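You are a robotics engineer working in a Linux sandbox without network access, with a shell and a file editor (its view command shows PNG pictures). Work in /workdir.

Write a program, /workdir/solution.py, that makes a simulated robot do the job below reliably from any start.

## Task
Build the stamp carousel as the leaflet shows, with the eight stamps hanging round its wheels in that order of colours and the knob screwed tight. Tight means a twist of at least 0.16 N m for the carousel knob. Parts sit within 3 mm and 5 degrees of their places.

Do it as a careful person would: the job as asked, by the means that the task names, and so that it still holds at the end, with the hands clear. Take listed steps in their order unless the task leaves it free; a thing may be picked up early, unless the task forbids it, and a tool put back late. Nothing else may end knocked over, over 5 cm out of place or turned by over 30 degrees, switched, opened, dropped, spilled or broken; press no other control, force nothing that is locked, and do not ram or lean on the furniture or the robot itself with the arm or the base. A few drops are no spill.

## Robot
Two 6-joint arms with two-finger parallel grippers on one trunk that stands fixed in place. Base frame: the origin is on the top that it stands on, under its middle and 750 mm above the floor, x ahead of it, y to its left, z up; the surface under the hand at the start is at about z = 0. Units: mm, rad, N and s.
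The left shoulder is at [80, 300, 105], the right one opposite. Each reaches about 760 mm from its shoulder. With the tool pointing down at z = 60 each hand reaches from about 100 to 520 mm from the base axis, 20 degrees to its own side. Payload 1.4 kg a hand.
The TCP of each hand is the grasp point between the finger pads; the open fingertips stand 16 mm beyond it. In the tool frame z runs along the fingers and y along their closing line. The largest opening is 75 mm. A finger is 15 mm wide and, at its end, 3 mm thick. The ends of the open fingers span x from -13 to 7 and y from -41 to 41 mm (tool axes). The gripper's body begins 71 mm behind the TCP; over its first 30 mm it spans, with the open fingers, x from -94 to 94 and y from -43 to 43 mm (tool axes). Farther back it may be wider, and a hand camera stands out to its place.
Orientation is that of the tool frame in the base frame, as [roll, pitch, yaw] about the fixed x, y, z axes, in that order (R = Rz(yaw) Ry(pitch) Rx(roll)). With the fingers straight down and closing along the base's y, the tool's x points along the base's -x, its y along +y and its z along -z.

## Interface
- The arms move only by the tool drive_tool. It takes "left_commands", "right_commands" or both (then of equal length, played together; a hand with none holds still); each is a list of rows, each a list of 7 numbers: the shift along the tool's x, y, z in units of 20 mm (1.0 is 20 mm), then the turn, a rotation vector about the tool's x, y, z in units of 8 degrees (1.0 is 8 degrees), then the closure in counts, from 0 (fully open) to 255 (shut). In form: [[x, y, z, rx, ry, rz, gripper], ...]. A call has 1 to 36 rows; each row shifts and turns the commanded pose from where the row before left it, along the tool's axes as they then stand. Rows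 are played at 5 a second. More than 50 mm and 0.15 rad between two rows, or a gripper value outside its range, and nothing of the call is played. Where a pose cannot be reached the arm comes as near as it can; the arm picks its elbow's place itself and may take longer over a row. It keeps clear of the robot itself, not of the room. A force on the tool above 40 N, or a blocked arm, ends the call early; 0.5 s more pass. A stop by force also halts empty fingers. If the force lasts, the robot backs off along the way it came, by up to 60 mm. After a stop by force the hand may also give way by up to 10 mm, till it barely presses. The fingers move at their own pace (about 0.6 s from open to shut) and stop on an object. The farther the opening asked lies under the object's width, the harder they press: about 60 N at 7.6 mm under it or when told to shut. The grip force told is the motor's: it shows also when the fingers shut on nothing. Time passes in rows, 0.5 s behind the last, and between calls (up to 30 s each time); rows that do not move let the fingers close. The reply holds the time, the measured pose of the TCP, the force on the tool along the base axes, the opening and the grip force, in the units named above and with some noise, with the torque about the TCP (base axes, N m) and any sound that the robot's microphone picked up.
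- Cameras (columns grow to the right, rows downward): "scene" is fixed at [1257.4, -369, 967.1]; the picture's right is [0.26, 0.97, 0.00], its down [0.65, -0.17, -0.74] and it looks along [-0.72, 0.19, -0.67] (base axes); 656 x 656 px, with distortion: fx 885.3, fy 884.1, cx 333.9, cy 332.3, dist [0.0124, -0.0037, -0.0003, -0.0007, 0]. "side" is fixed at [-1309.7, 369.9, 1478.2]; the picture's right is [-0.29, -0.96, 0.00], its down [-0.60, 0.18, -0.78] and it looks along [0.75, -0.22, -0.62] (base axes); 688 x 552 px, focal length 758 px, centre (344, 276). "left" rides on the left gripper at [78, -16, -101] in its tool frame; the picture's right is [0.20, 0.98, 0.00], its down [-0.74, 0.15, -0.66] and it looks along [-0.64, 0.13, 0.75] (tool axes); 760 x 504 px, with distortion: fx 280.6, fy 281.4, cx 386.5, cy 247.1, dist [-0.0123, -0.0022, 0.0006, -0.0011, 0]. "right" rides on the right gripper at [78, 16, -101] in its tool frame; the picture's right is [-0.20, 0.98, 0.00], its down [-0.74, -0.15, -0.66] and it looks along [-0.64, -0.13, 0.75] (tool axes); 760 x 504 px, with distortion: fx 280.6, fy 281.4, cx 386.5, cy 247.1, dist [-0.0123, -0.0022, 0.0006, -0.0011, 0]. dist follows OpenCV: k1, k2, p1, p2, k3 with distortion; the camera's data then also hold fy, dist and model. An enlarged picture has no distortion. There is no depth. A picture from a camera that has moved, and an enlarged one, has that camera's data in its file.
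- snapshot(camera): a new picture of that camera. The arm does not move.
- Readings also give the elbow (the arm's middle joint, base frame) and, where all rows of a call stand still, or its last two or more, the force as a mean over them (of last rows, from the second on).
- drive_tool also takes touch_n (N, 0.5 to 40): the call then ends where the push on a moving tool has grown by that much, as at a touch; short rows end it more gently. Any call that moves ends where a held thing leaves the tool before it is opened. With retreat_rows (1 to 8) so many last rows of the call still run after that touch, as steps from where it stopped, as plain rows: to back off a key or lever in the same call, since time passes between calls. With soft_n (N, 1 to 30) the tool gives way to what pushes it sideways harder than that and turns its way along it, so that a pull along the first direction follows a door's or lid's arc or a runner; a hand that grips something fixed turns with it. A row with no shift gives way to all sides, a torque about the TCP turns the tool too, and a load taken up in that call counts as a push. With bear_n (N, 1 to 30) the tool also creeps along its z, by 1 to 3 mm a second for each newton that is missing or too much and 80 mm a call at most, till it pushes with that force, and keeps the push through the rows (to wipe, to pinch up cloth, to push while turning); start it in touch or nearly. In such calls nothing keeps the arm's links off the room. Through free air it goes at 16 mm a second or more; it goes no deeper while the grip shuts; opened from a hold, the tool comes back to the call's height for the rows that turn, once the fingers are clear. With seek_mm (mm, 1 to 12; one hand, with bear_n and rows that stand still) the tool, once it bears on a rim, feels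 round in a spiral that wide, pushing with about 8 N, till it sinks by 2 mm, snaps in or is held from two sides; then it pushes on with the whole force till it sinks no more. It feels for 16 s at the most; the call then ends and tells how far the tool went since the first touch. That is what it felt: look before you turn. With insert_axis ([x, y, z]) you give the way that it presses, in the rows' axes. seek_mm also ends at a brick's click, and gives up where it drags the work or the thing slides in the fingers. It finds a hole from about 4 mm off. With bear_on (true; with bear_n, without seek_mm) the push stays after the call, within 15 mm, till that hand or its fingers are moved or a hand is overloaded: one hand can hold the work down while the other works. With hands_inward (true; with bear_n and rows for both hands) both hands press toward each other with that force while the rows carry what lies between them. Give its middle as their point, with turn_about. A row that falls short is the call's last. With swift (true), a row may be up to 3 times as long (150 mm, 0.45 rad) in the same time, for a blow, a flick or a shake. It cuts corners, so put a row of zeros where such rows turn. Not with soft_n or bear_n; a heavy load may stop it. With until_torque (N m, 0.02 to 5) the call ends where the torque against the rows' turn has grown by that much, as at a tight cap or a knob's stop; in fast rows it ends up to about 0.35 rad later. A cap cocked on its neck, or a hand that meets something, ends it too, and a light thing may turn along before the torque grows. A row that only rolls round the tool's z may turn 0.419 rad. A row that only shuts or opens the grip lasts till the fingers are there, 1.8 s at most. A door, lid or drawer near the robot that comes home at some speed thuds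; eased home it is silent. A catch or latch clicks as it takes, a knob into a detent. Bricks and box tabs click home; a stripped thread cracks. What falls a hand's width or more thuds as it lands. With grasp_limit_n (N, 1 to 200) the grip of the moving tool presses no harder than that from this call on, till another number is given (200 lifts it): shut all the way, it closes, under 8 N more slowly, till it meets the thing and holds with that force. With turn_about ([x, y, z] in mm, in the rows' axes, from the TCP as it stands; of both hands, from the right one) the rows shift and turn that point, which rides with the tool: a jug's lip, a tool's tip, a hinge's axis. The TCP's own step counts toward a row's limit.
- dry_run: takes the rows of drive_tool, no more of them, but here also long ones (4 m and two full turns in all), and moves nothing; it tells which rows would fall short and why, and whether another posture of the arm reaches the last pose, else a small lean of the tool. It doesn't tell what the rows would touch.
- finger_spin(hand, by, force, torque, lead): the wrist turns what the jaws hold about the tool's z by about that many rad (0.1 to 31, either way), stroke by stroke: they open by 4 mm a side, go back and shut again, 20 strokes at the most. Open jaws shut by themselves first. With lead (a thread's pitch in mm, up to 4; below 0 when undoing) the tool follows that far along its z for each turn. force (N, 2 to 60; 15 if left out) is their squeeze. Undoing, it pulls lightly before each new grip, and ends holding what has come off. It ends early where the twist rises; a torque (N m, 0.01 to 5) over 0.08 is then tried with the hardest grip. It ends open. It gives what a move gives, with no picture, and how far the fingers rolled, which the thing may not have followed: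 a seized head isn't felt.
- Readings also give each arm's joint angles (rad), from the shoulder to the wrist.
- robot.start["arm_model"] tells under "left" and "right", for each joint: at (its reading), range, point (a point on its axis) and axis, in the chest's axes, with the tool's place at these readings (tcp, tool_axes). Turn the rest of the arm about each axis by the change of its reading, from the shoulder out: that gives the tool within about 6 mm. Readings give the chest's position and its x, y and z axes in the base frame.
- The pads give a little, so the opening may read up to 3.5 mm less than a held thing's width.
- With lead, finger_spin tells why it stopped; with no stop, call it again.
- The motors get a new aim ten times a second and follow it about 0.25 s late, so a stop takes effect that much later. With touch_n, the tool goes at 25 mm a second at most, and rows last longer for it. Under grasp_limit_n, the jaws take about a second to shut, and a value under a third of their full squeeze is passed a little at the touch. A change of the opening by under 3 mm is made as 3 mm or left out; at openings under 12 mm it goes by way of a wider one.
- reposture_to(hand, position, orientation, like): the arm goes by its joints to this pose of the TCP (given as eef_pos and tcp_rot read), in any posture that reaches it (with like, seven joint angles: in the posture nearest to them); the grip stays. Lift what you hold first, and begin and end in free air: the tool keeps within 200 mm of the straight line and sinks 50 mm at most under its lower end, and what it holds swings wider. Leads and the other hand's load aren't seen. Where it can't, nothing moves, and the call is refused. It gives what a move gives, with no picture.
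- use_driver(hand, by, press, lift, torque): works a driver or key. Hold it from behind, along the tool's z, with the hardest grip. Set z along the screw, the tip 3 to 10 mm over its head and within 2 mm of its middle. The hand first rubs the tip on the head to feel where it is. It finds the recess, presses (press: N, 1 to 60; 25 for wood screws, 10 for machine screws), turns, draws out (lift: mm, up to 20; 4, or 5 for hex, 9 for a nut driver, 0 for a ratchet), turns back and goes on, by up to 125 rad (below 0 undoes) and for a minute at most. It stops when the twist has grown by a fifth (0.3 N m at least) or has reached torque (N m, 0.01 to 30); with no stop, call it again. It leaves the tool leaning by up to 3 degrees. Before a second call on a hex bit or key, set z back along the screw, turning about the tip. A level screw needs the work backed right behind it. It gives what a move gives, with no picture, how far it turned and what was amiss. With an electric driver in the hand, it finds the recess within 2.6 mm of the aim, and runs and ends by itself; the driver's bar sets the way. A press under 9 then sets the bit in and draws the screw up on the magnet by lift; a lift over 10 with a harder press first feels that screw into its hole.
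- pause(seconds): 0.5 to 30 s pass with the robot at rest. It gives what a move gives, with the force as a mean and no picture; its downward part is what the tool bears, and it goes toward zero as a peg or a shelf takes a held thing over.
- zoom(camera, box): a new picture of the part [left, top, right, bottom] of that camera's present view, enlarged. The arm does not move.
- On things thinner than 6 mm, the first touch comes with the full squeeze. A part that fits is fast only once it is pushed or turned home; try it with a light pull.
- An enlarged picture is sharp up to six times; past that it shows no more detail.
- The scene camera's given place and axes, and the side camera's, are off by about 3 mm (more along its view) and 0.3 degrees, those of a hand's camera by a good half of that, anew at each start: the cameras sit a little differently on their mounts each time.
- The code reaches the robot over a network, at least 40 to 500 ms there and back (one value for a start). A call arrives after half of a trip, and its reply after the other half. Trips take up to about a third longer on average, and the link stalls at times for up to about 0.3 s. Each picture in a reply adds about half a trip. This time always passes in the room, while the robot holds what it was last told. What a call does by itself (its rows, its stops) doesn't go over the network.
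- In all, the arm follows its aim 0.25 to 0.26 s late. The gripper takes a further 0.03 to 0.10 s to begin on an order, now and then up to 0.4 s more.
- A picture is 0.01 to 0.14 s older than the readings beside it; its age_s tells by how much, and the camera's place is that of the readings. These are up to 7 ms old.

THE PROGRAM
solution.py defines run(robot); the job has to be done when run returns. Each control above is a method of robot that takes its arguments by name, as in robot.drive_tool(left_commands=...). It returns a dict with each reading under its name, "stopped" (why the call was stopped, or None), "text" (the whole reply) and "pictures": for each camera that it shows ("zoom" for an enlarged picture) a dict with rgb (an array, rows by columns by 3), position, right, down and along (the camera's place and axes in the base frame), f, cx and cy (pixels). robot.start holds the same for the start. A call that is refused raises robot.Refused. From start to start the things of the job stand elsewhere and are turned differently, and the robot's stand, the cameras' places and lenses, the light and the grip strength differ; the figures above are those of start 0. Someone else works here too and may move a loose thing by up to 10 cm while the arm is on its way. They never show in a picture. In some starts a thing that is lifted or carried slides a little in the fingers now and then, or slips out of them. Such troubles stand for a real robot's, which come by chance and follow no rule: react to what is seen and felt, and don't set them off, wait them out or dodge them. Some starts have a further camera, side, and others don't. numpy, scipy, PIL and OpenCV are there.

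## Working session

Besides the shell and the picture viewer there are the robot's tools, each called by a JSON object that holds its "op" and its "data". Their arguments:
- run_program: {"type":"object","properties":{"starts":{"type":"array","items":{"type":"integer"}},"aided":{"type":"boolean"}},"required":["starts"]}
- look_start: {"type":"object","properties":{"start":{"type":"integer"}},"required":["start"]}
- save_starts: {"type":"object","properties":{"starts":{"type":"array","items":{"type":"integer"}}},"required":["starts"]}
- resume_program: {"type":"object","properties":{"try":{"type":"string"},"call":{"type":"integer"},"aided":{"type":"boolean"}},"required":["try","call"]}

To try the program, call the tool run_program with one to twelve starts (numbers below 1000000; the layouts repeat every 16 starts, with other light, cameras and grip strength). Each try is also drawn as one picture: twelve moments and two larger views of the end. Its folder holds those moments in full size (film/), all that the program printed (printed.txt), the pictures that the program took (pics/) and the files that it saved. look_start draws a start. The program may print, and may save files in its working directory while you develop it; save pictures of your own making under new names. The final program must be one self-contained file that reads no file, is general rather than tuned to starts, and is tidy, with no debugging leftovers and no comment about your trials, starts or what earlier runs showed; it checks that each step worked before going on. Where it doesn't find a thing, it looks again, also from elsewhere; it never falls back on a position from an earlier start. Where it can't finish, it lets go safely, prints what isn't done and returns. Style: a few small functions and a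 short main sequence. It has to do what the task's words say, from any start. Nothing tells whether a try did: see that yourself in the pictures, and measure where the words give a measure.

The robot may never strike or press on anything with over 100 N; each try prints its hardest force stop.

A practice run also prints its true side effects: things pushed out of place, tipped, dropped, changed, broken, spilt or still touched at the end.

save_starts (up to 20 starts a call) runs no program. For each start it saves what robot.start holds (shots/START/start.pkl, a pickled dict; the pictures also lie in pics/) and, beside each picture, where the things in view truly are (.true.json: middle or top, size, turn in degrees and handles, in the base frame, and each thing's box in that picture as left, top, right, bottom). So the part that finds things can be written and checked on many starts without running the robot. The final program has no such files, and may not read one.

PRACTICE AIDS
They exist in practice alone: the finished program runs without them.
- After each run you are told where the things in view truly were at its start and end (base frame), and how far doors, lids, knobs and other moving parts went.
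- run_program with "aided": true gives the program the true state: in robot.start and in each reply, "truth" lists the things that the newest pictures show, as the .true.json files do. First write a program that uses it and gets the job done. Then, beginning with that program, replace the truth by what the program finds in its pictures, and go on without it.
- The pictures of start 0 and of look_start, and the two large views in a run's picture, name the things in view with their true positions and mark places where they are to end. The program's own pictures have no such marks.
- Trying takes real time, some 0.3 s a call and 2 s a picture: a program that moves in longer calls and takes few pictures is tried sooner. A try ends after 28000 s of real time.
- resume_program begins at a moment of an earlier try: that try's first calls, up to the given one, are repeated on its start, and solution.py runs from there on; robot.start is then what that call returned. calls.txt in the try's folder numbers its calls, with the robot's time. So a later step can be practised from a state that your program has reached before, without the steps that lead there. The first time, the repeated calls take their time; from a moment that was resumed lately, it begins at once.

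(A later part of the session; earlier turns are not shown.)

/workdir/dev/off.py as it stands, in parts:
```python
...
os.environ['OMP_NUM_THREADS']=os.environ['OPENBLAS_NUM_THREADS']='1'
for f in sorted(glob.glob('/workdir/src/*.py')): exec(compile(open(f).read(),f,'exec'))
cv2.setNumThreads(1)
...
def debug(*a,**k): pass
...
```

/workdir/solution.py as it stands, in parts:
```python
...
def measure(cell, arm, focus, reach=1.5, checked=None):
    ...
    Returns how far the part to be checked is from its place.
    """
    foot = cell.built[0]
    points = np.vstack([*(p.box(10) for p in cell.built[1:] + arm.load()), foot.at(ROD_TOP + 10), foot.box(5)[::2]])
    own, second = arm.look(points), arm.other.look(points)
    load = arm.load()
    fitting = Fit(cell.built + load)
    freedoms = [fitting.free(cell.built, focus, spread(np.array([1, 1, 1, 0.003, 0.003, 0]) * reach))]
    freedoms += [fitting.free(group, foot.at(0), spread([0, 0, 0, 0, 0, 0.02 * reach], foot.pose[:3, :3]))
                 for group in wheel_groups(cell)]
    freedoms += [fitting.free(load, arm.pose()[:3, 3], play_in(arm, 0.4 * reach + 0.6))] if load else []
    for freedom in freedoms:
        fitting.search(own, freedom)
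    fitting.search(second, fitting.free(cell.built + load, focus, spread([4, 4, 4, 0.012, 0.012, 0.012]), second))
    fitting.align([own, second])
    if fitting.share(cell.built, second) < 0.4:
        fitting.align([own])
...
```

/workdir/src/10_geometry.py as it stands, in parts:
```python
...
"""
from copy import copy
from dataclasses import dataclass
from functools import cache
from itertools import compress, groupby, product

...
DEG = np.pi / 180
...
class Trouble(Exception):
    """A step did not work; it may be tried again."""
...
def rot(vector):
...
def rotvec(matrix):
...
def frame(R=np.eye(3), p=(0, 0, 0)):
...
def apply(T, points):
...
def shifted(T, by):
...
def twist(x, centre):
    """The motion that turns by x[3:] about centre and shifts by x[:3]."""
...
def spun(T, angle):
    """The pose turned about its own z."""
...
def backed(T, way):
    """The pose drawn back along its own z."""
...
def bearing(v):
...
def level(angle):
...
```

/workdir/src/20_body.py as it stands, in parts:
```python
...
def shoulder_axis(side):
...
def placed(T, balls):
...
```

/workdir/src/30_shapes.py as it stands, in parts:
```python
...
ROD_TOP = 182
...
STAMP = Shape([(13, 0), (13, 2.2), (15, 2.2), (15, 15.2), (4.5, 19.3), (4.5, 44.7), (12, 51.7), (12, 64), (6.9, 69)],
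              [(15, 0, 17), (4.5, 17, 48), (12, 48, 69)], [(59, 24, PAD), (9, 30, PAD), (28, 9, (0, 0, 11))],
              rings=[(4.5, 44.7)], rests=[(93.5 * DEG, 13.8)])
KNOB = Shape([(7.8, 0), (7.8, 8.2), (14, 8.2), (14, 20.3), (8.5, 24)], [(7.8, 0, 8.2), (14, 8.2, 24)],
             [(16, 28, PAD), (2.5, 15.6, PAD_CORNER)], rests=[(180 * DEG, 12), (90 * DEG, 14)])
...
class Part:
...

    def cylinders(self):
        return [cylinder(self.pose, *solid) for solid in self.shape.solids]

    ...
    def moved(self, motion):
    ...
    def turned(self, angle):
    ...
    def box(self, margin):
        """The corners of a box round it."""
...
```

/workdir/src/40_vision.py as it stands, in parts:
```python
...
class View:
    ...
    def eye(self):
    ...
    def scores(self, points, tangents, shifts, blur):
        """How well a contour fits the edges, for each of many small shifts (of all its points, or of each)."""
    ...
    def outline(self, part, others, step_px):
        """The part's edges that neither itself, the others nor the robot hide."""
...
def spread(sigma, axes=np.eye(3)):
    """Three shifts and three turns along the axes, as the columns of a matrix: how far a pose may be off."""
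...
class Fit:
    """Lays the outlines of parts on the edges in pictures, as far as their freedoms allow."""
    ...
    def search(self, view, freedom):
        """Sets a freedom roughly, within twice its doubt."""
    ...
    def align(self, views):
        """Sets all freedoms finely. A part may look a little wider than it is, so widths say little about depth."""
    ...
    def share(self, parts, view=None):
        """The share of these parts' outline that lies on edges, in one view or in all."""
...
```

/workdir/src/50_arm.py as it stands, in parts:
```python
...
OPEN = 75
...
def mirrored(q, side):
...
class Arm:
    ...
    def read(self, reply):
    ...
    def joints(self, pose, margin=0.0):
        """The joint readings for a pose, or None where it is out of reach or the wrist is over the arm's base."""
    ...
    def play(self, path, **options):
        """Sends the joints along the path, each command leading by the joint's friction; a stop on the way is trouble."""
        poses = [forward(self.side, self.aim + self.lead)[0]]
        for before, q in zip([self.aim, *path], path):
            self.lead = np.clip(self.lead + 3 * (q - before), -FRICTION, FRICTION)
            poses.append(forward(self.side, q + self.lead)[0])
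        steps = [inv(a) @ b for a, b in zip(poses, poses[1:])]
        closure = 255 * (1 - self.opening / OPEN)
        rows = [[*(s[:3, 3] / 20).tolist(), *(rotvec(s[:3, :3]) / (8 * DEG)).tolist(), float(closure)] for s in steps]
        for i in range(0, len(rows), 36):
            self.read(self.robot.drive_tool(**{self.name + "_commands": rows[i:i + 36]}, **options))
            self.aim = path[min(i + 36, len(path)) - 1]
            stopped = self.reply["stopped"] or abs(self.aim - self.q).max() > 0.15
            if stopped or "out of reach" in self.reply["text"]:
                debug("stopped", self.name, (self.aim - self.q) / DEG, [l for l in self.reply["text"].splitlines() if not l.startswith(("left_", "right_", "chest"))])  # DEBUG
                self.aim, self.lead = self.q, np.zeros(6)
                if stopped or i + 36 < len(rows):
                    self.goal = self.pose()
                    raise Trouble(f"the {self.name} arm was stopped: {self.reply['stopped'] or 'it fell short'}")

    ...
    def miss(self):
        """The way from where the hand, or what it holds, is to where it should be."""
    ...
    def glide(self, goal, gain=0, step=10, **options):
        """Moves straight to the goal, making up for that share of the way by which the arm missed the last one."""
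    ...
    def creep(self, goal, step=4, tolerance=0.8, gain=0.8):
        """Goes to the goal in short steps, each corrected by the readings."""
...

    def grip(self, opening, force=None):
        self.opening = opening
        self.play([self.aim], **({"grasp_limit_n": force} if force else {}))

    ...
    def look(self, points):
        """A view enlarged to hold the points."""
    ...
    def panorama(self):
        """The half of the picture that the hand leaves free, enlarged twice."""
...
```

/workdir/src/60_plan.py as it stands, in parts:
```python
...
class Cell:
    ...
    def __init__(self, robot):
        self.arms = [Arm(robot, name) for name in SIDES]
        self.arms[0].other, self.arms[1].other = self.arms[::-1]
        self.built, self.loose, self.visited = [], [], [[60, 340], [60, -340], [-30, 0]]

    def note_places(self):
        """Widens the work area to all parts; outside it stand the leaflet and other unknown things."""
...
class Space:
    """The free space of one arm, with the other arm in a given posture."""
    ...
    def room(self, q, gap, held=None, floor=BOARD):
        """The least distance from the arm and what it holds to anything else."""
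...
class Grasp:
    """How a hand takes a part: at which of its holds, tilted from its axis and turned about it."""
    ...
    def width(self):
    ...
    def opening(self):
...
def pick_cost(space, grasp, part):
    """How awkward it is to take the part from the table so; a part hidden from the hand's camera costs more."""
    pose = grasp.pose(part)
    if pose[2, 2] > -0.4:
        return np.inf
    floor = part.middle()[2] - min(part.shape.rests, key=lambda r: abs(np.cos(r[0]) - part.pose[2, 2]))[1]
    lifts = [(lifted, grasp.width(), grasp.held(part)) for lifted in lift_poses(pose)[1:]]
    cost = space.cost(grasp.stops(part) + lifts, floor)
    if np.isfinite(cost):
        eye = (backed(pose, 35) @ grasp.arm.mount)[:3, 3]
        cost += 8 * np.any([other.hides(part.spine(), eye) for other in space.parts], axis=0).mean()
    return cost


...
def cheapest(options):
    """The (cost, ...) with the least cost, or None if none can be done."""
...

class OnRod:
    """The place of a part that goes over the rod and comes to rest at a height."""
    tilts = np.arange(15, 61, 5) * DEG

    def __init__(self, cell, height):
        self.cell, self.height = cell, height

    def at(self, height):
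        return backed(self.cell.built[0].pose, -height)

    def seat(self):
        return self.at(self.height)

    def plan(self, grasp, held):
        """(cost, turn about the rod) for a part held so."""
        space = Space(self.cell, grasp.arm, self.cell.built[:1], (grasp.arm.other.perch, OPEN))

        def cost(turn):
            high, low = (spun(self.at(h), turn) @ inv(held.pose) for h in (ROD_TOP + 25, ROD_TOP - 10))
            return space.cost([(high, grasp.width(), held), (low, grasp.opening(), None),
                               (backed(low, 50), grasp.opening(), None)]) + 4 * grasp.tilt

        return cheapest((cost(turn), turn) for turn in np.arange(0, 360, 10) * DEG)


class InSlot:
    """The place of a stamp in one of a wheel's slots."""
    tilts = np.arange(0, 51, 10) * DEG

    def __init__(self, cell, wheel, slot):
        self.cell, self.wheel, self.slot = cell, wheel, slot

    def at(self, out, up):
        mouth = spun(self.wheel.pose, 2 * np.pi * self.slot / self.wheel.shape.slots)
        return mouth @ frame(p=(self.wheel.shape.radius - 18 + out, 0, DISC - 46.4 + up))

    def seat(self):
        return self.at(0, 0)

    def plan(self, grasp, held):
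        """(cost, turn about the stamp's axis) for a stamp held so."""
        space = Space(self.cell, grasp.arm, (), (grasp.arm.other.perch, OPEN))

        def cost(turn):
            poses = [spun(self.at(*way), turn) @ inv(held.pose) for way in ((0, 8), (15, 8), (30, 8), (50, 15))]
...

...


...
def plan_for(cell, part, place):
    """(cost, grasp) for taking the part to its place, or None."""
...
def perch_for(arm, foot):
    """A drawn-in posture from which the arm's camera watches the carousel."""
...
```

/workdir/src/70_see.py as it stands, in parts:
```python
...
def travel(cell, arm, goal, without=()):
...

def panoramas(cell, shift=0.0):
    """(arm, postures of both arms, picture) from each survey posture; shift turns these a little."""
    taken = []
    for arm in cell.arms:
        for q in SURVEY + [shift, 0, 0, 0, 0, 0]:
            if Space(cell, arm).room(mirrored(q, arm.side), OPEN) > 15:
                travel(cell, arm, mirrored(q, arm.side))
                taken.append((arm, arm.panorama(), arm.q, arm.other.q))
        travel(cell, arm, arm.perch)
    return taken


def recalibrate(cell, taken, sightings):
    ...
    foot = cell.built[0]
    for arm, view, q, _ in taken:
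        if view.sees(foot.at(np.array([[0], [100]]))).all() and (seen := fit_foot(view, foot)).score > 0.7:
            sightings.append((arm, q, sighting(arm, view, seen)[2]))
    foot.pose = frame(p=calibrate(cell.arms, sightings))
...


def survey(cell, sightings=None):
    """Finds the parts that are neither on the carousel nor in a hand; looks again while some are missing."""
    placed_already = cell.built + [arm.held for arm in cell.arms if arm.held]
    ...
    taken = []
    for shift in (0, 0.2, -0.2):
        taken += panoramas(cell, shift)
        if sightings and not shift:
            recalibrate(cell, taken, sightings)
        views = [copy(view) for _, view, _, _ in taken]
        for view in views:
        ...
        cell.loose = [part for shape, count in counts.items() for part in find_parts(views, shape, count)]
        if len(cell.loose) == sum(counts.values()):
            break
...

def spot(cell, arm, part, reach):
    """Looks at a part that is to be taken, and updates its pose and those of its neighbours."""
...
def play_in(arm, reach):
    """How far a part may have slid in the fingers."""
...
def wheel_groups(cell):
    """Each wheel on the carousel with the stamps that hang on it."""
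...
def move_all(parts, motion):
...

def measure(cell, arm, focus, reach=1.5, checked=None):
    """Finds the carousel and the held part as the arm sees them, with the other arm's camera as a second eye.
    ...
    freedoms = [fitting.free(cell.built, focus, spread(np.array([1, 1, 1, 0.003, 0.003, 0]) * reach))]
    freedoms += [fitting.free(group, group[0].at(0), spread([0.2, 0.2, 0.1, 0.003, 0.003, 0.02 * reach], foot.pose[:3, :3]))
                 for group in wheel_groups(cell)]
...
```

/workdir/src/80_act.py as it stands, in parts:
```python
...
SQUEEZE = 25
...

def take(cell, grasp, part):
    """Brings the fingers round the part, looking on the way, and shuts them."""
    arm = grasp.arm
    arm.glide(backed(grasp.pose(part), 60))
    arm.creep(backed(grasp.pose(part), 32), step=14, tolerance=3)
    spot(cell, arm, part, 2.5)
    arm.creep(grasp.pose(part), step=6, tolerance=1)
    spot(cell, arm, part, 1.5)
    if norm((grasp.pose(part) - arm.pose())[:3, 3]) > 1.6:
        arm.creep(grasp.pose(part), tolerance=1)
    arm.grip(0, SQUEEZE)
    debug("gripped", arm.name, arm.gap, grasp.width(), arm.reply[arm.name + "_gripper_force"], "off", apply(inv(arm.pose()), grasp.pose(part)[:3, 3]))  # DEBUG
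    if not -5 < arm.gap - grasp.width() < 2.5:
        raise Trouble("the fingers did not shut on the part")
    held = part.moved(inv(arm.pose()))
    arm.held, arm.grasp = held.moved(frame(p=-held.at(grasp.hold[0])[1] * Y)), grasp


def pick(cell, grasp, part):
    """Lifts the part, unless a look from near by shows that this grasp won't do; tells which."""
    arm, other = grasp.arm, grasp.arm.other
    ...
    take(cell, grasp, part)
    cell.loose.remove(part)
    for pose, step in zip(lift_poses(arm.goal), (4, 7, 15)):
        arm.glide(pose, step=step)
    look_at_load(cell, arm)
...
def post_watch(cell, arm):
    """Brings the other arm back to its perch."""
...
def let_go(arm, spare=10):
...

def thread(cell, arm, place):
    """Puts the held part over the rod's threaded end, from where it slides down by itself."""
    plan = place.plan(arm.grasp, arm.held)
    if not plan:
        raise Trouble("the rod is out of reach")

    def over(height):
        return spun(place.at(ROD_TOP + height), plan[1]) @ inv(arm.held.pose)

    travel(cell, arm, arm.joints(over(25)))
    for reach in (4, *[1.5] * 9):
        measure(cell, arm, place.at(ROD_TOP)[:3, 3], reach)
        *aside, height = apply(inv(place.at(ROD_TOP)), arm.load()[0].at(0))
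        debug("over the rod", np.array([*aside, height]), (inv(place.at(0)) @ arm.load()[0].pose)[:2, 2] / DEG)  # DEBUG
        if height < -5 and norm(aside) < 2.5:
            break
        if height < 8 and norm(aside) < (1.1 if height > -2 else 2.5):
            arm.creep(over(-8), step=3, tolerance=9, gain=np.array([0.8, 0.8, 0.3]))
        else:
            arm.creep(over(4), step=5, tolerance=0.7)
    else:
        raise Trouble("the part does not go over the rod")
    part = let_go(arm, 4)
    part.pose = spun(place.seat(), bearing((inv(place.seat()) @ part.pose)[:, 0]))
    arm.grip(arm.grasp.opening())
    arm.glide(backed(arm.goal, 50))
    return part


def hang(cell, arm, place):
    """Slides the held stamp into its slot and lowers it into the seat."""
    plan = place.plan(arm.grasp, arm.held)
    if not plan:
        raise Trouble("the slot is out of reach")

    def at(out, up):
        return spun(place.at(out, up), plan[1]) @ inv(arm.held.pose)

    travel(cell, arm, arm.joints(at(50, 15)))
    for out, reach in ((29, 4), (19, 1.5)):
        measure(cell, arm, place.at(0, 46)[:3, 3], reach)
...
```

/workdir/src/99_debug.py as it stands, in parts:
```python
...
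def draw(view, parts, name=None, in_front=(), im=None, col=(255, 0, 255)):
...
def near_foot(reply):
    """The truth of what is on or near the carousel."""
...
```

View /tmp/m.jpg

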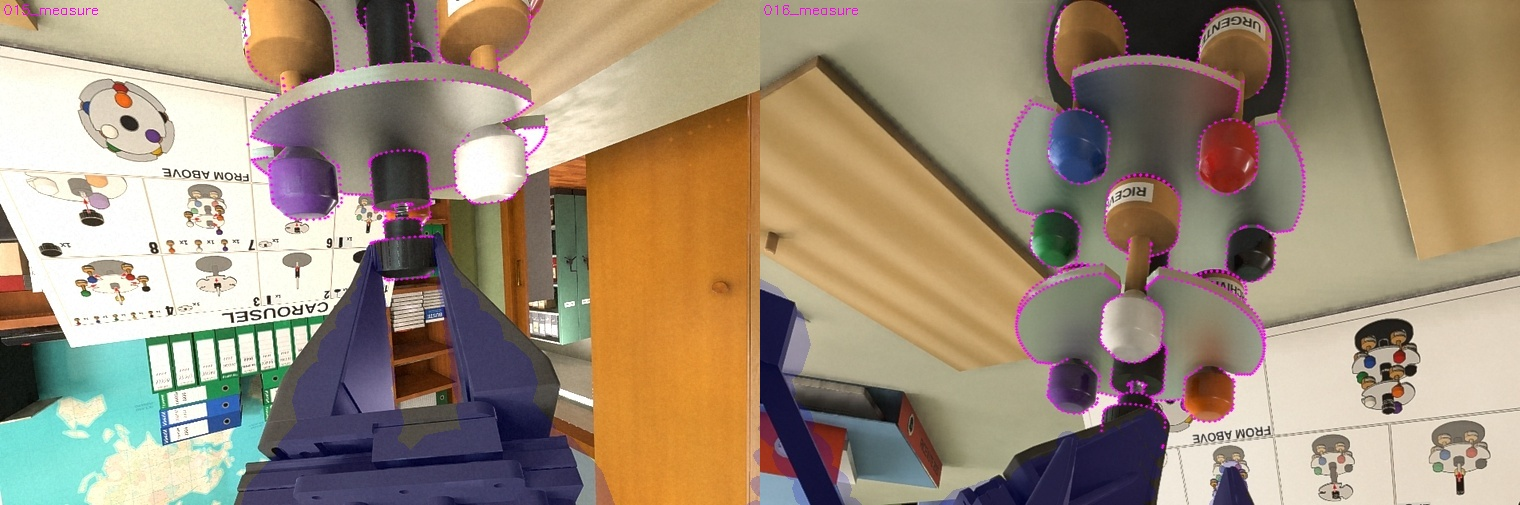

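```bash
cd /workdir && python3 - <<'E'
def edit(p, *pairs):
    p='/workdir/src/'+p; s=open(p).read()
    for a,b in pairs:
        if isinstance(a,tuple): a=s[s.index(a[0]):s.index(a[1]) if a[1] else None]
        assert s.count(a)==1,(p,a[:60],s.count(a))
        s=s.replace(a,b)
    open(p,'w').write(s)
open('/workdir/dev/ed.py','w').write('''def edit(p, *pairs):
    p='/workdir/src/'+p; s=open(p).read()
    for a,b in pairs:
        if isinstance(a,tuple): i=s.index(a[0]); a=s[i:s.index(a[1],i+1) if a[1] else None]
        assert s.count(a)==1,(p,a[:60],s.count(a))
        s=s.replace(a,b)
    open(p,'w').write(s)
''')
edit('10_geometry.py',('from copy import copy\n','from contextlib import contextmanager\nfrom copy import copy\n'))
edit('30_shapes.py',('''    def cylinders(self):''','''    def floor(self):
        """The height of what it rests on."""
        return self.middle()[2] - min(self.shape.rests, key=lambda rest: abs(np.cos(rest[0]) - self.pose[2, 2]))[1]

    def cylinders(self):'''))
edit('50_arm.py',
('''            stopped = self.reply["stopped"] or abs(self.aim - self.q).max() > 0.15
''','''            if self.held and self.gap < 5:
                self.held, self.reply["stopped"] = None, "the part slipped out of its fingers"
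            stopped = self.reply["stopped"] or abs(self.aim - self.q).max() > 0.15
'''),
('''    def grip(self, opening, force=None):''','''    @contextmanager
    def way_out(self, *poses, opening=None):
        """Should there be trouble in a tight place, the hand leaves it through these poses."""
        try:
            yield
        except Trouble:
            self.grip(opening or self.opening)
            for pose in poses:
                self.glide(pose, step=6)
            raise

    def grip(self, opening, force=None):'''))
edit('60_plan.py',
('''        self.built, self.loose, self.visited = [], [], [[60, 340], [60, -340], [-30, 0]]
''','''        self.built, self.loose = [], []
        self.taken = []         # the parts as they stood when they were picked up
        self.visited = [[60, 340], [60, -340], [-30, 0]]
        self.survey_turns = cycle((0, 0.2, -0.2, 0.1, -0.1))
'''),
('''    floor = part.middle()[2] - min(part.shape.rests, key=lambda r: abs(np.cos(r[0]) - part.pose[2, 2]))[1]
''',''),
('grasp.stops(part) + lifts, floor)','grasp.stops(part) + lifts, part.floor())'),
(('class OnRod:','class InSlot:'),'''class OnRod:
    """The place of a part that goes over the rod and comes to rest at a height; the hand must be free to twirl it so far."""
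    tilts = np.arange(15, 61, 5) * DEG

    def __init__(self, cell, height, twirl=0.0):
        self.cell, self.height, self.twirl = cell, height, twirl

    def at(self, height):
        return backed(self.cell.built[0].pose, -height)

    def seat(self):
        return self.at(self.height)

    def plan(self, grasp, held):
        """(cost, turn about the rod) for a part held so."""
        space = Space(self.cell, grasp.arm, self.cell.built[:1], (grasp.arm.other.perch, OPEN))

        def cost(turn):
            high = spun(self.at(ROD_TOP + 25), turn) @ inv(held.pose)
            lows = [spun(self.at(max(ROD_TOP - 10, self.height)), turn + more) @ inv(held.pose) for more in {-self.twirl, self.twirl}]
            stops = [(backed(low, way), grasp.opening(), None) for low in lows for way in (0, 50)]
            return space.cost([(high, grasp.width(), held), *stops]) + 4 * grasp.tilt

        return cheapest((cost(turn), turn) for turn in np.arange(0, 360, 10) * DEG)


'''))
edit('10_geometry.py',('compress, groupby','compress, cycle, groupby'))
edit('70_see.py',
('spread([0.2, 0.2, 0.1, 0.003, 0.003, 0.02 * reach], foot.pose[:3, :3])','spread([0, 0, 0, 0, 0, 0.02 * reach], foot.pose[:3, :3])'),
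('fitting.free(group, group[0].at(0), spread','fitting.free(group, foot.at(0), spread'),
('def panoramas(cell, shift=0.0):\n    """(arm, postures of both arms, picture) from each survey posture; shift turns these a little."""\n    taken = []\n',
 'def panoramas(cell):\n    """(arm, its posture, view) from each survey posture; these are turned a little differently each time."""\n    taken, turn = [], next(cell.survey_turns)\n'),
('SURVEY + [shift, 0, 0, 0, 0, 0]','SURVEY + [turn, 0, 0, 0, 0, 0]'),
('room(mirrored(q, arm.side), OPEN) > 15','room(mirrored(q, arm.side), OPEN, arm.held) > 15'),
('taken.append((arm, arm.panorama(), arm.q, arm.other.q))','taken.append((arm, arm.panorama(), arm.q))'),
('(arm, its posture, view) from','(arm, view, posture) from'),
('    for arm, view, q, _ in taken:\n        if view.sees','    for arm, view, q in taken:\n        if view.sees'),
('    for arm, view, q, _ in taken:\n        view.pose','    for arm, view, q in taken:\n        view.pose'),
('''    for shift in (0, 0.2, -0.2):
        taken += panoramas(cell, shift)
        if sightings and not shift:
''','''    for again in range(3):
        taken += panoramas(cell)
        if sightings and not again:
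'''),
('for _, view, _, _ in taken]','for _, view, _ in taken]'),
('if len(cell.loose) == sum(counts.values()):','if sum(part.score > 0.7 for part in cell.loose) == sum(counts.values()):'),
('looks again while some are missing','looks again while some are missing or doubtful'),
(('def measure(',None),'''def measure(cell, arm, focus, reach=1.5, checked=()):
    """Finds the carousel and the held part as the arm sees them, with the other arm's camera as a second eye.

    Returns each of the parts to be checked as it is seen by itself.
    """
    foot, load = cell.built[0], arm.load()
    points = np.vstack([*(p.box(10) for p in cell.built[1:] + load), foot.at(ROD_TOP + 10), foot.box(5)[::2]])
    own, second = arm.look(points), arm.other.look(points)
    fitting = Fit(cell.built + load)
    freedoms = [fitting.free(cell.built, focus, spread(np.array([1, 1, 1, 0.003, 0.003, 0]) * reach))]
    freedoms += [fitting.free(group, foot.at(0), spread([0, 0, 0, 0, 0, 0.02 * reach], foot.pose[:3, :3]))
                 for group in wheel_groups(cell)]
    freedoms += [fitting.free(load, arm.pose()[:3, 3], play_in(arm, 0.4 * reach + 0.6))] if load else []
    for freedom in freedoms:
        fitting.search(own, freedom)
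    fitting.search(second, fitting.free(cell.built + load, focus, spread([4, 4, 4, 0.012, 0.012, 0.012]), second))
    fitting.align([own, second])
    if fitting.share(cell.built, second) < 0.4:
        fitting.align([own])
    for view in (own, second): draw(view, [fitting.placed(p, view) for p in fitting.parts], "measure")  # DEBUG
    debug("measure", arm.name, np.array([fitting.share(ps, v) for ps in (cell.built, load) for v in (own, second)]), *(np.r_[f.x[:3], f.x[3:] / DEG].round(1) if norm(f.doubt[:3]) > 1e-4 else f.x[5:] / DEG for f in fitting.freedoms))  # DEBUG
    debug("   truth", near_foot(arm.robot.last))  # DEBUG
    if fitting.share(cell.built) < 0.5:
        raise Trouble("the carousel is not where it was")
    if load and fitting.share(load) < 0.4:
        raise Trouble("the part in the fingers is not to be made out")
    if load:
        arm.held = fitting.placed(load[0]).moved(inv(arm.pose()))
    poses = [fitting.placed(part).pose for part in cell.built]
    for part in checked:
        fitting.free([part], part.middle(), spread([1.5, 1.5, 2, 0.03, 0.03, 0]))
    if checked:
        fitting.align([own, second])
    seen = [replace(fitting.placed(part), score=fitting.share([part])) for part in checked]
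    for part, pose in zip(cell.built, poses):
        part.pose = pose
    for p, s in zip(checked, seen): debug("   CHECK", p.name, fitting.share([p], own), fitting.share([p], second), s.middle() - p.middle(), rotvec((s.pose @ inv(p.pose))[:3, :3]) / DEG)  # DEBUG
    return seen


def misplaced(cell, arm, parts):
    """Those of the carousel's parts that are not seen in their places."""
    seen = measure(cell, arm, parts[-1].middle(), 2.5, parts)
    return [part for part, found in zip(parts, seen) if found.score < 0.45 or norm(found.middle() - part.middle()) > 2.5]


def straighten(cell):
    """Stands the model of the carousel upright on the table again, where the last look had it."""
    foot = cell.built[0]
    move_all(cell.built, frame(rot(bearing(foot.pose[:, 0]) * Z), foot.at(90) * [1, 1, 0]) @ inv(foot.pose))


def match(views, parts):
    """How well the outlines of these parts lie on the views' edges."""
    edges = [[np.vstack(e) for e in zip(*(view.outline(part, parts, 5) for part in parts))] for view in views]
    return sum(view.scores(*e, np.zeros((1, 1, 3)), 3)[0] for view, e in zip(views, edges) if len(e[0]))


def find_carousel(cell):
    """Finds the carousel again from the perches, though it may have been pushed aside and its wheels turned."""
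    foot = cell.built[0]
    views = [arm.look(foot.box(130)) for arm in cell.arms]
    ways = np.array(list(product(range(-120, 121, 4), range(-120, 121, 4), [0])))
    fits = 0
    for view in views:
        points, tangents = (np.vstack(e) for e in zip(*(view.outline(part, cell.built, 5) for part in cell.built)))
        fits += maximum_filter(view.scores(points, tangents, ways[:, None], 3).reshape(61, 61), 2) if len(points) else 0
    move_all(cell.built, frame(p=ways[np.argmax(fits)]))
    for group in wheel_groups(cell):
        angles = np.arange(-180, 180, 4) * DEG / (1 if 1 < len(group) <= group[0].shape.slots else group[0].shape.slots)
        turns = [twist(np.r_[0, 0, 0, angle * Z], foot.at(0)) for angle in angles]
        move_all(group, max(turns, key=lambda turn: match(views, [part.moved(turn) for part in group])))
    debug("carousel", ways[np.argmax(fits)], np.max(fits))  # DEBUG
    measure(cell, min(cell.arms, key=lambda arm: norm(foot.at(0) - shoulder_axis(arm.side))), foot.at(90), 4)
    straighten(cell)
    cell.note_places()
    for arm in cell.arms:
        arm.perch = perch_for(arm, foot)
        travel(cell, arm, arm.perch)
'''))
edit('10_geometry.py',('import dataclass','import dataclass, replace'))
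edit('80_act.py',
(('def take(','def pick('),'''def take(cell, grasp, part):
    """Brings the fingers round the part, looking on the way, and shuts them."""
    arm = grasp.arm
    arm.glide(backed(grasp.pose(part), 60))
    with arm.way_out(arm.goal, opening=grasp.opening()):
        arm.creep(backed(grasp.pose(part), 32), step=14, tolerance=3)
        spot(cell, arm, part, 2.5)
        arm.creep(grasp.pose(part), step=6, tolerance=1)
        spot(cell, arm, part, 1.5)
        if norm((grasp.pose(part) - arm.pose())[:3, 3]) > 1.6:
            arm.creep(grasp.pose(part), tolerance=1)
        arm.grip(0, SQUEEZE)
        debug("gripped", arm.name, arm.gap, grasp.width(), arm.reply[arm.name + "_gripper_force"], "off", apply(inv(arm.pose()), grasp.pose(part)[:3, 3]))  # DEBUG
        if not -5 < arm.gap - grasp.width() < 2.5:
            raise Trouble("the fingers did not shut on the part")
    held = part.moved(inv(arm.pose()))
    arm.held, arm.grasp = held.moved(frame(p=-held.at(grasp.hold[0])[1] * Y)), grasp


'''),
('''    cell.loose.remove(part)
''','''    cell.loose.remove(part)
    cell.taken.append(part)
'''),
(('def thread(',None),'''def thread(cell, arm, place):
    """Puts the held part over the rod's threaded end, from where it slides down by itself."""
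    turn = turn_at(arm, place)

    def over(height):
        return spun(place.at(ROD_TOP + height), turn) @ inv(arm.held.pose)

    travel(cell, arm, arm.joints(over(25)))
    with arm.way_out(over(25)):
        for reach in (4, *[1.5] * 11):
            measure(cell, arm, place.at(ROD_TOP)[:3, 3], reach)
            *aside, height = apply(inv(place.at(ROD_TOP)), arm.load()[0].at(0))
            debug("over the rod", np.array([*aside, height]), (inv(place.at(0)) @ arm.load()[0].pose)[:2, 2] / DEG)  # DEBUG
            if height < -5 and norm(aside) < 2.5:
                held = arm.held
                part = let_go(arm, 4)
                arm.grip(arm.grasp.width() - 8)
                if arm.gap < arm.grasp.width() - 5:
                    break
                debug("STUCK on the rod")  # DEBUG
                arm.held = held
                arm.grip(0)
                arm.glide(over(0))
            elif height < 8 and norm(aside) < (1.1 if height > -2 else 2.5):
                arm.creep(over(-8), step=3, tolerance=9, gain=np.array([0.8, 0.8, 0.3]))
            else:
                arm.creep(over(4), step=5, tolerance=0.7)
        else:
            raise Trouble("the part does not go over the rod")
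    arm.grip(arm.grasp.opening())
    return replace(part, pose=spun(place.seat(), bearing((inv(place.seat()) @ part.pose)[:, 0])))


def hang(cell, arm, place):
    """Slides the held stamp into its slot and lowers it into the seat."""
    turn = turn_at(arm, place)

    def at(out, up):
        return spun(place.at(out, up), turn) @ inv(arm.held.pose)

    travel(cell, arm, arm.joints(at(50, 15)))
    for out, reach in ((29, 4), (19, 1.5)):
        measure(cell, arm, place.at(0, 46)[:3, 3], reach)
        debug("before the slot", apply(inv(place.seat()), arm.load()[0].at(40)) - 40 * Z)  # DEBUG
        arm.creep(at(out, 8), step=5, tolerance=0.8)
    with arm.way_out(at(19, 8), at(50, 15)):
        arm.creep(at(10, 8), step=4, tolerance=9)
        for _ in range(3):
            arm.creep(at(0, 7), step=3.5, tolerance=1.5, gain=0.5)
            measure(cell, arm, place.at(0, 46)[:3, 3])
            out, aside, _ = apply(inv(place.seat()), arm.load()[0].at(40))
            debug("in the slot", out, aside, _ - 40, arm.miss())  # DEBUG
            if -3.5 < out < 1.5 and abs(aside) < 3:
                break
        else:
            raise Trouble("the stamp did not go into its slot")
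        arm.creep(at(0, 2), step=3, tolerance=2, gain=0.5)
    return replace(let_go(arm), pose=place.seat())


def put_down(cell, arm):
    """Stands the held part where it, or a stamp, was taken from, and lets go."""
    space, options = Space(cell, arm), []
    for former, turn in product(cell.taken, np.arange(0, 360, 20) * DEG):
        if former.shape in (STAMP, arm.held.shape):
            pose = frame(rot(turn * Z), [*former.middle()[:2], former.floor()]) @ inv(arm.held.pose)
            stops = [(shifted(pose, 30 * Z), arm.gap, arm.held), *((backed(pose, way), arm.grasp.opening(), None) for way in (0, 50))]
            options.append((space.cost(stops, former.floor()), pose))
    if not (best := cheapest(options)):
        raise Trouble("no place to put the part down")
    travel(cell, arm, arm.joints(shifted(best[1], 30 * Z)))
    arm.creep(shifted(best[1], -3 * Z), tolerance=9, gain=np.array([0.8, 0.8, 0.3]))
    cell.loose.append(let_go(arm))
    arm.glide(backed(arm.goal, 50))
    travel(cell, arm, arm.perch)


def fetch(cell, place_for):
    """Picks up the handiest of the loose parts for which there is a place; returns the arm that holds it."""
    for _ in range(4):
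        plan = cheapest((*plan, part) for part in cell.loose if place_for(part) and (plan := plan_for(cell, part, place_for(part))))
        if not plan:
            raise Trouble("the part is not to be seen, or not to be reached")
        _, grasp, part = plan
        debug("plan", part.name, plan[0], grasp.arm.name, grasp.hold, grasp.tilt / DEG)  # DEBUG
        if pick(cell, grasp, part):
            post_watch(cell, grasp.arm)
            return grasp.arm
        travel(cell, grasp.arm, grasp.arm.perch)
        post_watch(cell, grasp.arm)
    raise Trouble("no grasp suits the part")
'''),
('''def thread(cell''','''def turn_at(arm, place):
    """How the held part is best turned at its place."""
    if not (plan := place.plan(arm.grasp, arm.held)):
        raise Trouble("the part's place is out of reach")
    return plan[1]


def thread(cell'''))
E
cat > src/85_knob.py <<'E'
# ---------------------------------------------------------------- the knob

KNOB_CAUGHT, KNOB_SEATED = 178.7, 172.5     # its heights when the thread has just taken it, and when it is home
TIGHT = 0.25                                # N m; with a margin for the torque reading


def catch_thread(cell, arm, place):
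    """Sets the knob on the rod and turns it with a light push, each time a little aside, till it sinks onto the thread."""
    turn = turn_at(arm, place)

    def over(height, twirl, aside=0):
        return shifted(spun(place.at(ROD_TOP + height), turn + twirl * place.twirl), aside) @ inv(arm.held.pose)

    def sunk(reach=1.5):
        measure(cell, arm, place.at(ROD_TOP)[:3, 3], reach)
        debug("over the thread", apply(inv(place.at(ROD_TOP)), arm.load()[0].at(0)), (inv(place.at(0)) @ arm.load()[0].pose)[:2, 2] / DEG, arm.reply[arm.name + "_ft_force"])  # DEBUG
        *aside, height = apply(inv(place.seat()), arm.load()[0].at(0))
        return height < 1 and norm(aside) < 2

    travel(cell, arm, arm.joints(over(25, 0)))
    with arm.way_out(over(25, 0)):
        sunk(4)
        for attempt in range(10):
            aside = 0.4 * np.sqrt(attempt) * level(2.4 * attempt)
            arm.creep(over(5, 0), step=8, tolerance=3)
            for height in (4, 2):
                arm.creep(over(height, 1, aside), tolerance=0.6)
                sunk()
            for step, twirl in enumerate(np.linspace(0.9, -1, 12), 1):
                arm.glide(over(KNOB_CAUGHT - ROD_TOP, twirl, aside), np.array([0.8, 0.8, 0.2]))
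                if step % 3 == 0 and sunk():
                    return replace(let_go(arm), pose=place.seat())
        raise Trouble("the knob does not take the thread")


def widest_stroke(cell, knob):
    """The grasps, 10 degrees apart, along the widest clockwise stroke that an arm can make round the knob."""
    strokes = []
    for arm, tilt in product(cell.arms, np.arange(25, 51, 5) * DEG):
        space = Space(cell, arm, [knob, cell.built[0]], (arm.other.perch, OPEN))
        facing = bearing(knob.at(0) - shoulder_axis(arm.side)) - bearing(knob.pose[:, 0])
        grasps = [Grasp(arm, KNOB.holds[0], tilt, facing - turn) for turn in np.arange(-90, 91, 10) * DEG]
        for free, run in groupby(grasps, lambda g: space.cost([(g.pose(knob), g.opening(), None)]) < 25):
            run = list(run)
            if free and np.isfinite(space.cost([(backed(run[len(run) // 2].pose(knob), 50), OPEN, None)])):
                strokes.append(run)
    if not strokes:
        raise Trouble("the knob is out of reach")
    return max(strokes, key=lambda run: len(run) - 8 * run[0].tilt)


def turn_knob(stroke, knob, squeeze, idle):
    """Makes one stroke; returns the torque against it after each step, and ends once that is tight beyond the idle one."""
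    arm, torques = stroke[0].arm, []
    while (turn := abs(stroke[0].turn - stroke[0].turn)) > 0:
        pass
E
python3 - <<'E'
p='/workdir/src/85_knob.py'; s=open(p).read()
s=s[:s.index('def turn_knob(')]+'''def wind(arm, knob, grasps, gain=0.6):
    """Takes the hand round the knob through the grasps, pressing down a little; yields the torque against each step."""
    for grasp in grasps:
        arm.glide(shifted(grasp.pose(knob), -Z), np.array([gain, gain, 0.3]))
        yield arm.reply[arm.name + "_ft_torque"][2]


def screw_down(cell):
    """Turns the knob stroke by stroke till it is home and tight; squeezes harder where the fingers only slip."""
    knob, rod = cell.built[-1], OnRod(cell, KNOB_SEATED)
    stroke = widest_stroke(cell, knob)
    middle = len(stroke) // 2
    arm, squeeze, height = stroke[0].arm, 15, knob.at(0)[2]
    debug("stroke", arm.name, stroke[0].tilt / DEG, len(stroke))  # DEBUG
    arm.opening = stroke[0].opening()
    travel(cell, arm, arm.joints(backed(stroke[middle].pose(knob), 50)))
    measure(cell, arm, knob.middle(), 4)
    with arm.way_out(stroke[middle].pose(knob), arm.goal, opening=arm.opening):
        arm.creep(stroke[middle].pose(knob), step=10, tolerance=1.5)
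        list(wind(arm, knob, stroke[middle::-3] + stroke[:1]))
        friction = list(wind(arm, knob, stroke[1:]))
        for count in range(int(450 / len(stroke))):
            list(wind(arm, knob, stroke[-3::-4]))
            arm.creep(stroke[0].pose(knob), tolerance=1)
            if count % 3 == 0:
                before, height = height, apply(inv(rod.at(0)), measure(cell, arm, knob.middle(), 1.5, [knob])[0].at(0))[2]
                knob.pose = rod.at(height)
                squeeze = 25 if height < KNOB_SEATED + 1.5 else squeeze
'''
open(p,'w').write(s)
E
```

```text
(no output)
```

```bash
cd /workdir && ls && wc -l src/*.py && cat build.py && cat src/10_geometry.py src/20_body.py
```

```text
build.py
dev
pics
runs
shots
solution.py
src
start0
   87 src/10_geometry.py
   96 src/20_body.py
  159 src/30_shapes.py
  228 src/40_vision.py
  152 src/45_find.py
  149 src/50_arm.py
   29 src/55_calibrate.py
  282 src/60_plan.py
  236 src/70_see.py
  181 src/80_act.py
   79 src/85_knob.py
   75 src/99_debug.py
 1753 total
import glob,sys,re
final='final' in sys.argv
main=[a for a in sys.argv[1:] if a.endswith('.py')]
parts=[open(f).read().rstrip('\n') for f in sorted(glob.glob('/workdir/src/*.py')) if not(final and 'debug' in f)]
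parts+=[open(f).read() for f in main]
s='\n\n\n'.join(parts)+'\n'
if final: s=''.join(l for l in s.splitlines(True) if '# DEBUG' not in l)
open('/workdir/solution.py','w').write(s)
print(len(s.splitlines()),'lines')
"""Builds the stamp carousel with two arms, guided by their hand cameras.

Lengths are in mm, angles in rad; a pose is a 4 x 4 matrix in the base frame.
"""
from contextlib import contextmanager
from copy import copy
from dataclasses import dataclass, replace
from functools import cache
from itertools import compress, cycle, groupby, product

import cv2
import numpy as np
from numpy.linalg import inv, norm
from scipy.linalg import block_diag
from scipy.ndimage import gaussian_filter1d, maximum_filter
from scipy.optimize import least_squares, linear_sum_assignment
from scipy.spatial import ConvexHull
from scipy.spatial.distance import cdist

DEG = np.pi / 180
X, Y, Z = np.eye(3)


class Trouble(Exception):
    """A step did not work; it may be tried again."""


# ---------------------------------------------------------------- geometry

def rot(vector):
    return cv2.Rodrigues(np.asarray(vector, float))[0]


def rotvec(matrix):
    return cv2.Rodrigues(np.ascontiguousarray(matrix))[0].ravel()


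def unit(v):
    return v / norm(v, axis=-1, keepdims=True)


def frame(R=np.eye(3), p=(0, 0, 0)):
    T = np.eye(4)
    T[:3, :3], T[:3, 3] = R, p
    return T


def apply(T, points):
    return np.asarray(points) @ T[:3, :3].T + T[:3, 3]


def shifted(T, by):
    return frame(T[:3, :3], T[:3, 3] + by)


def twist(x, centre):
    """The motion that turns by x[3:] about centre and shifts by x[:3]."""
    R = rot(x[3:])
    return frame(R, centre + x[:3] - R @ centre)


def spun(T, angle):
    """The pose turned about its own z."""
    return T @ frame(rot(angle * Z))


def backed(T, way):
    """The pose drawn back along its own z."""
    return shifted(T, -way * T[:3, 2])


def between(A, B, t):
    R = rot(t * rotvec(B[:3, :3] @ A[:3, :3].T)) @ A[:3, :3]
    return frame(R, A[:3, 3] + t * (B[:3, 3] - A[:3, 3]))


def bearing(v):
    return np.arctan2(v[1], v[0])


def level(angle):
    return np.array([np.cos(angle), np.sin(angle), 0])


def tool(p, heading, tilt):
    """Tool pose with a level closing line and the fingers tilted from straight down toward heading."""
    return frame(rot(heading * Z) @ rot((np.pi - tilt) * Y), p)
# ---------------------------------------------------------------- the robot's body

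SIDES = {"left": 1, "right": -1}
LOW = np.array([-2.58, -1.536, 0.26, -1.536, -1.536, -2.059])
HIGH = np.array([2.58, 2.059, 3.054, 1.536, 1.536, 2.059])
UPPER_ARM, FOREARM, WRIST_LINK = 264, np.array([245, 0, 60]), 74
WRIST_TO_TCP = np.array([44, 0, 166.3])
FLANGE = rot(np.pi / 2 * Y)


def shoulder_axis(side):
    return np.array([60.0, 300 * side, 105])


def forward(side, q):
    """Tool pose and the places of shoulder, elbow, both wrist joints and the wrist motor."""
    yaw = rot(q[0] * Z)
    pitches = [yaw @ rot(a * Y) for a in np.cumsum(q[1:4]) - [0, np.pi / 2, np.pi / 2]]
    shoulder = shoulder_axis(side) + 20 * yaw[:, 0]
    elbow = shoulder + UPPER_ARM * pitches[0][:, 2]
    wrist = elbow + pitches[1] @ FOREARM
    knuckle = wrist + WRIST_LINK * pitches[2][:, 0]
    R = pitches[2] @ rot(-q[4] * Z) @ rot(q[5] * X) @ FLANGE
    return frame(R, knuckle + R @ WRIST_TO_TCP), [shoulder, elbow, wrist, knuckle, knuckle + 68 * pitches[2][:, 2]]


def inverse(side, T):
    """The joint angles, limits aside, that bring the tool to a pose; the arm is stretched out if it is too short."""
    knuckle = T[:3, 3] - T[:3, :3] @ WRIST_TO_TCP - shoulder_axis(side)
    yaw = bearing(knuckle)
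    M = rot(-yaw * Z) @ T[:3, :3] @ FLANGE.T
    pitch = (np.arctan2(-M[2, 0], M[0, 0]) + 2) % (2 * np.pi) - 2
    out = norm(knuckle[:2]) - 20 - WRIST_LINK * np.cos(pitch)
    up = knuckle[2] + WRIST_LINK * np.sin(pitch)
    fore = norm(FOREARM)
    cosine = (out ** 2 + up ** 2 - UPPER_ARM ** 2 - fore ** 2) / (2 * UPPER_ARM * fore)
    cosine = np.clip(cosine, -1, 1)
    bend = np.arccos(cosine)
    shoulder = np.arctan2(out, up) - np.arctan2(fore * np.sin(bend), UPPER_ARM + fore * cosine)
    elbow = bend + np.arctan2(FOREARM[2], FOREARM[0])
    return np.array([yaw, shoulder, elbow, pitch - shoulder - elbow + np.pi / 2,
                     -np.arcsin(np.clip(M[1, 0], -1, 1)), np.arctan2(-M[1, 2], M[1, 1])])


def finger_balls():
    """One finger as balls [x, y, z, radius] in the tool frame, y counted from its pad."""
    rows = [(14, 3.5, -7), (8, 4, -12), (1, 4.5, -19), (-7, 5.5, -26), (-15, 7, -33),
            (-24, 12, -41), (-36, 17, -60), (-50, 23, -94), (-69, 23, -94)]
    return np.array([[x, t / 2, z, t / 2] for z, t, far in rows
                     for x in np.linspace(7 - t / 2, far + t / 2, int((7 - far - t) / max(5, t)) + 2)])


FINGER = finger_balls()
PALM = np.array([[x, y, -79, 15] for x in (-8, -26, -44, -62, -79) for y in (-28, -10, 10, 28)]
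                + [[-44, 0, z, 32] for z in (-110, -140, -170)] + [[-82, 0, -104, 22]])


def hand_balls(side, gap):
    finger = FINGER + [0, gap / 2, 0, 0]
    camera = [[x, -side * (x + 44) / 8, -112, 8] for x in range(-5, 70, 12)] + [[85, -17.5 * side, -109, 18]]
    return np.vstack([finger, finger * [1, -1, 1, 1], PALM, camera])


def link_balls(joints):
    shoulder, elbow, wrist, knuckle, motor = joints
    t = np.linspace(0, 1, 7)[:, None]
    centres = np.vstack([shoulder + t[4:] * (elbow - shoulder), elbow + t[1:] * (wrist - elbow), knuckle, motor])
    return np.c_[centres, [40, 40, 50, 50, 45, 42, 40, 38, 40, 40, 48]]


def placed(T, balls):
    return np.c_[apply(T, balls[:, :3]), balls[:, 3]]


def cylinder(T, radius, bottom, top):
    """A cylinder along the z of pose T, as [centre, axis, radius, half length]."""
    return [*apply(T, [0, 0, (bottom + top) / 2]), *T[:3, 2], radius, (top - bottom) / 2]


STANDS = np.array([cylinder(frame(), 47, 0, 55), cylinder(frame(), 38, 55, 115),
                   cylinder(frame(p=(-10, 0, 0)), 32, 115, 900)]
                  + [cylinder(frame(p=(60, y, 0)), r, 0, top) for y in (300, -300) for r, top in ((40, 60), (52, 140))])


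def gaps_to(balls, cylinders):
    """Distance from each ball to each cylinder, negative where they overlap."""
    offset = balls[:, None, :3] - cylinders[:, :3]
    along = (offset * cylinders[:, 3:6]).sum(2)
    radial = np.sqrt(np.maximum((offset ** 2).sum(2) - along ** 2, 0)) - cylinders[:, 6]
    axial = abs(along) - cylinders[:, 7]
    inside = np.minimum(np.maximum(radial, axial), 0)
    return np.hypot(np.maximum(radial, 0), np.maximum(axial, 0)) + inside - balls[:, 3:]


def gap_between(balls, others):
    return (cdist(balls[:, :3], others[:, :3]) - balls[:, 3:] - others[:, 3]).min()
```

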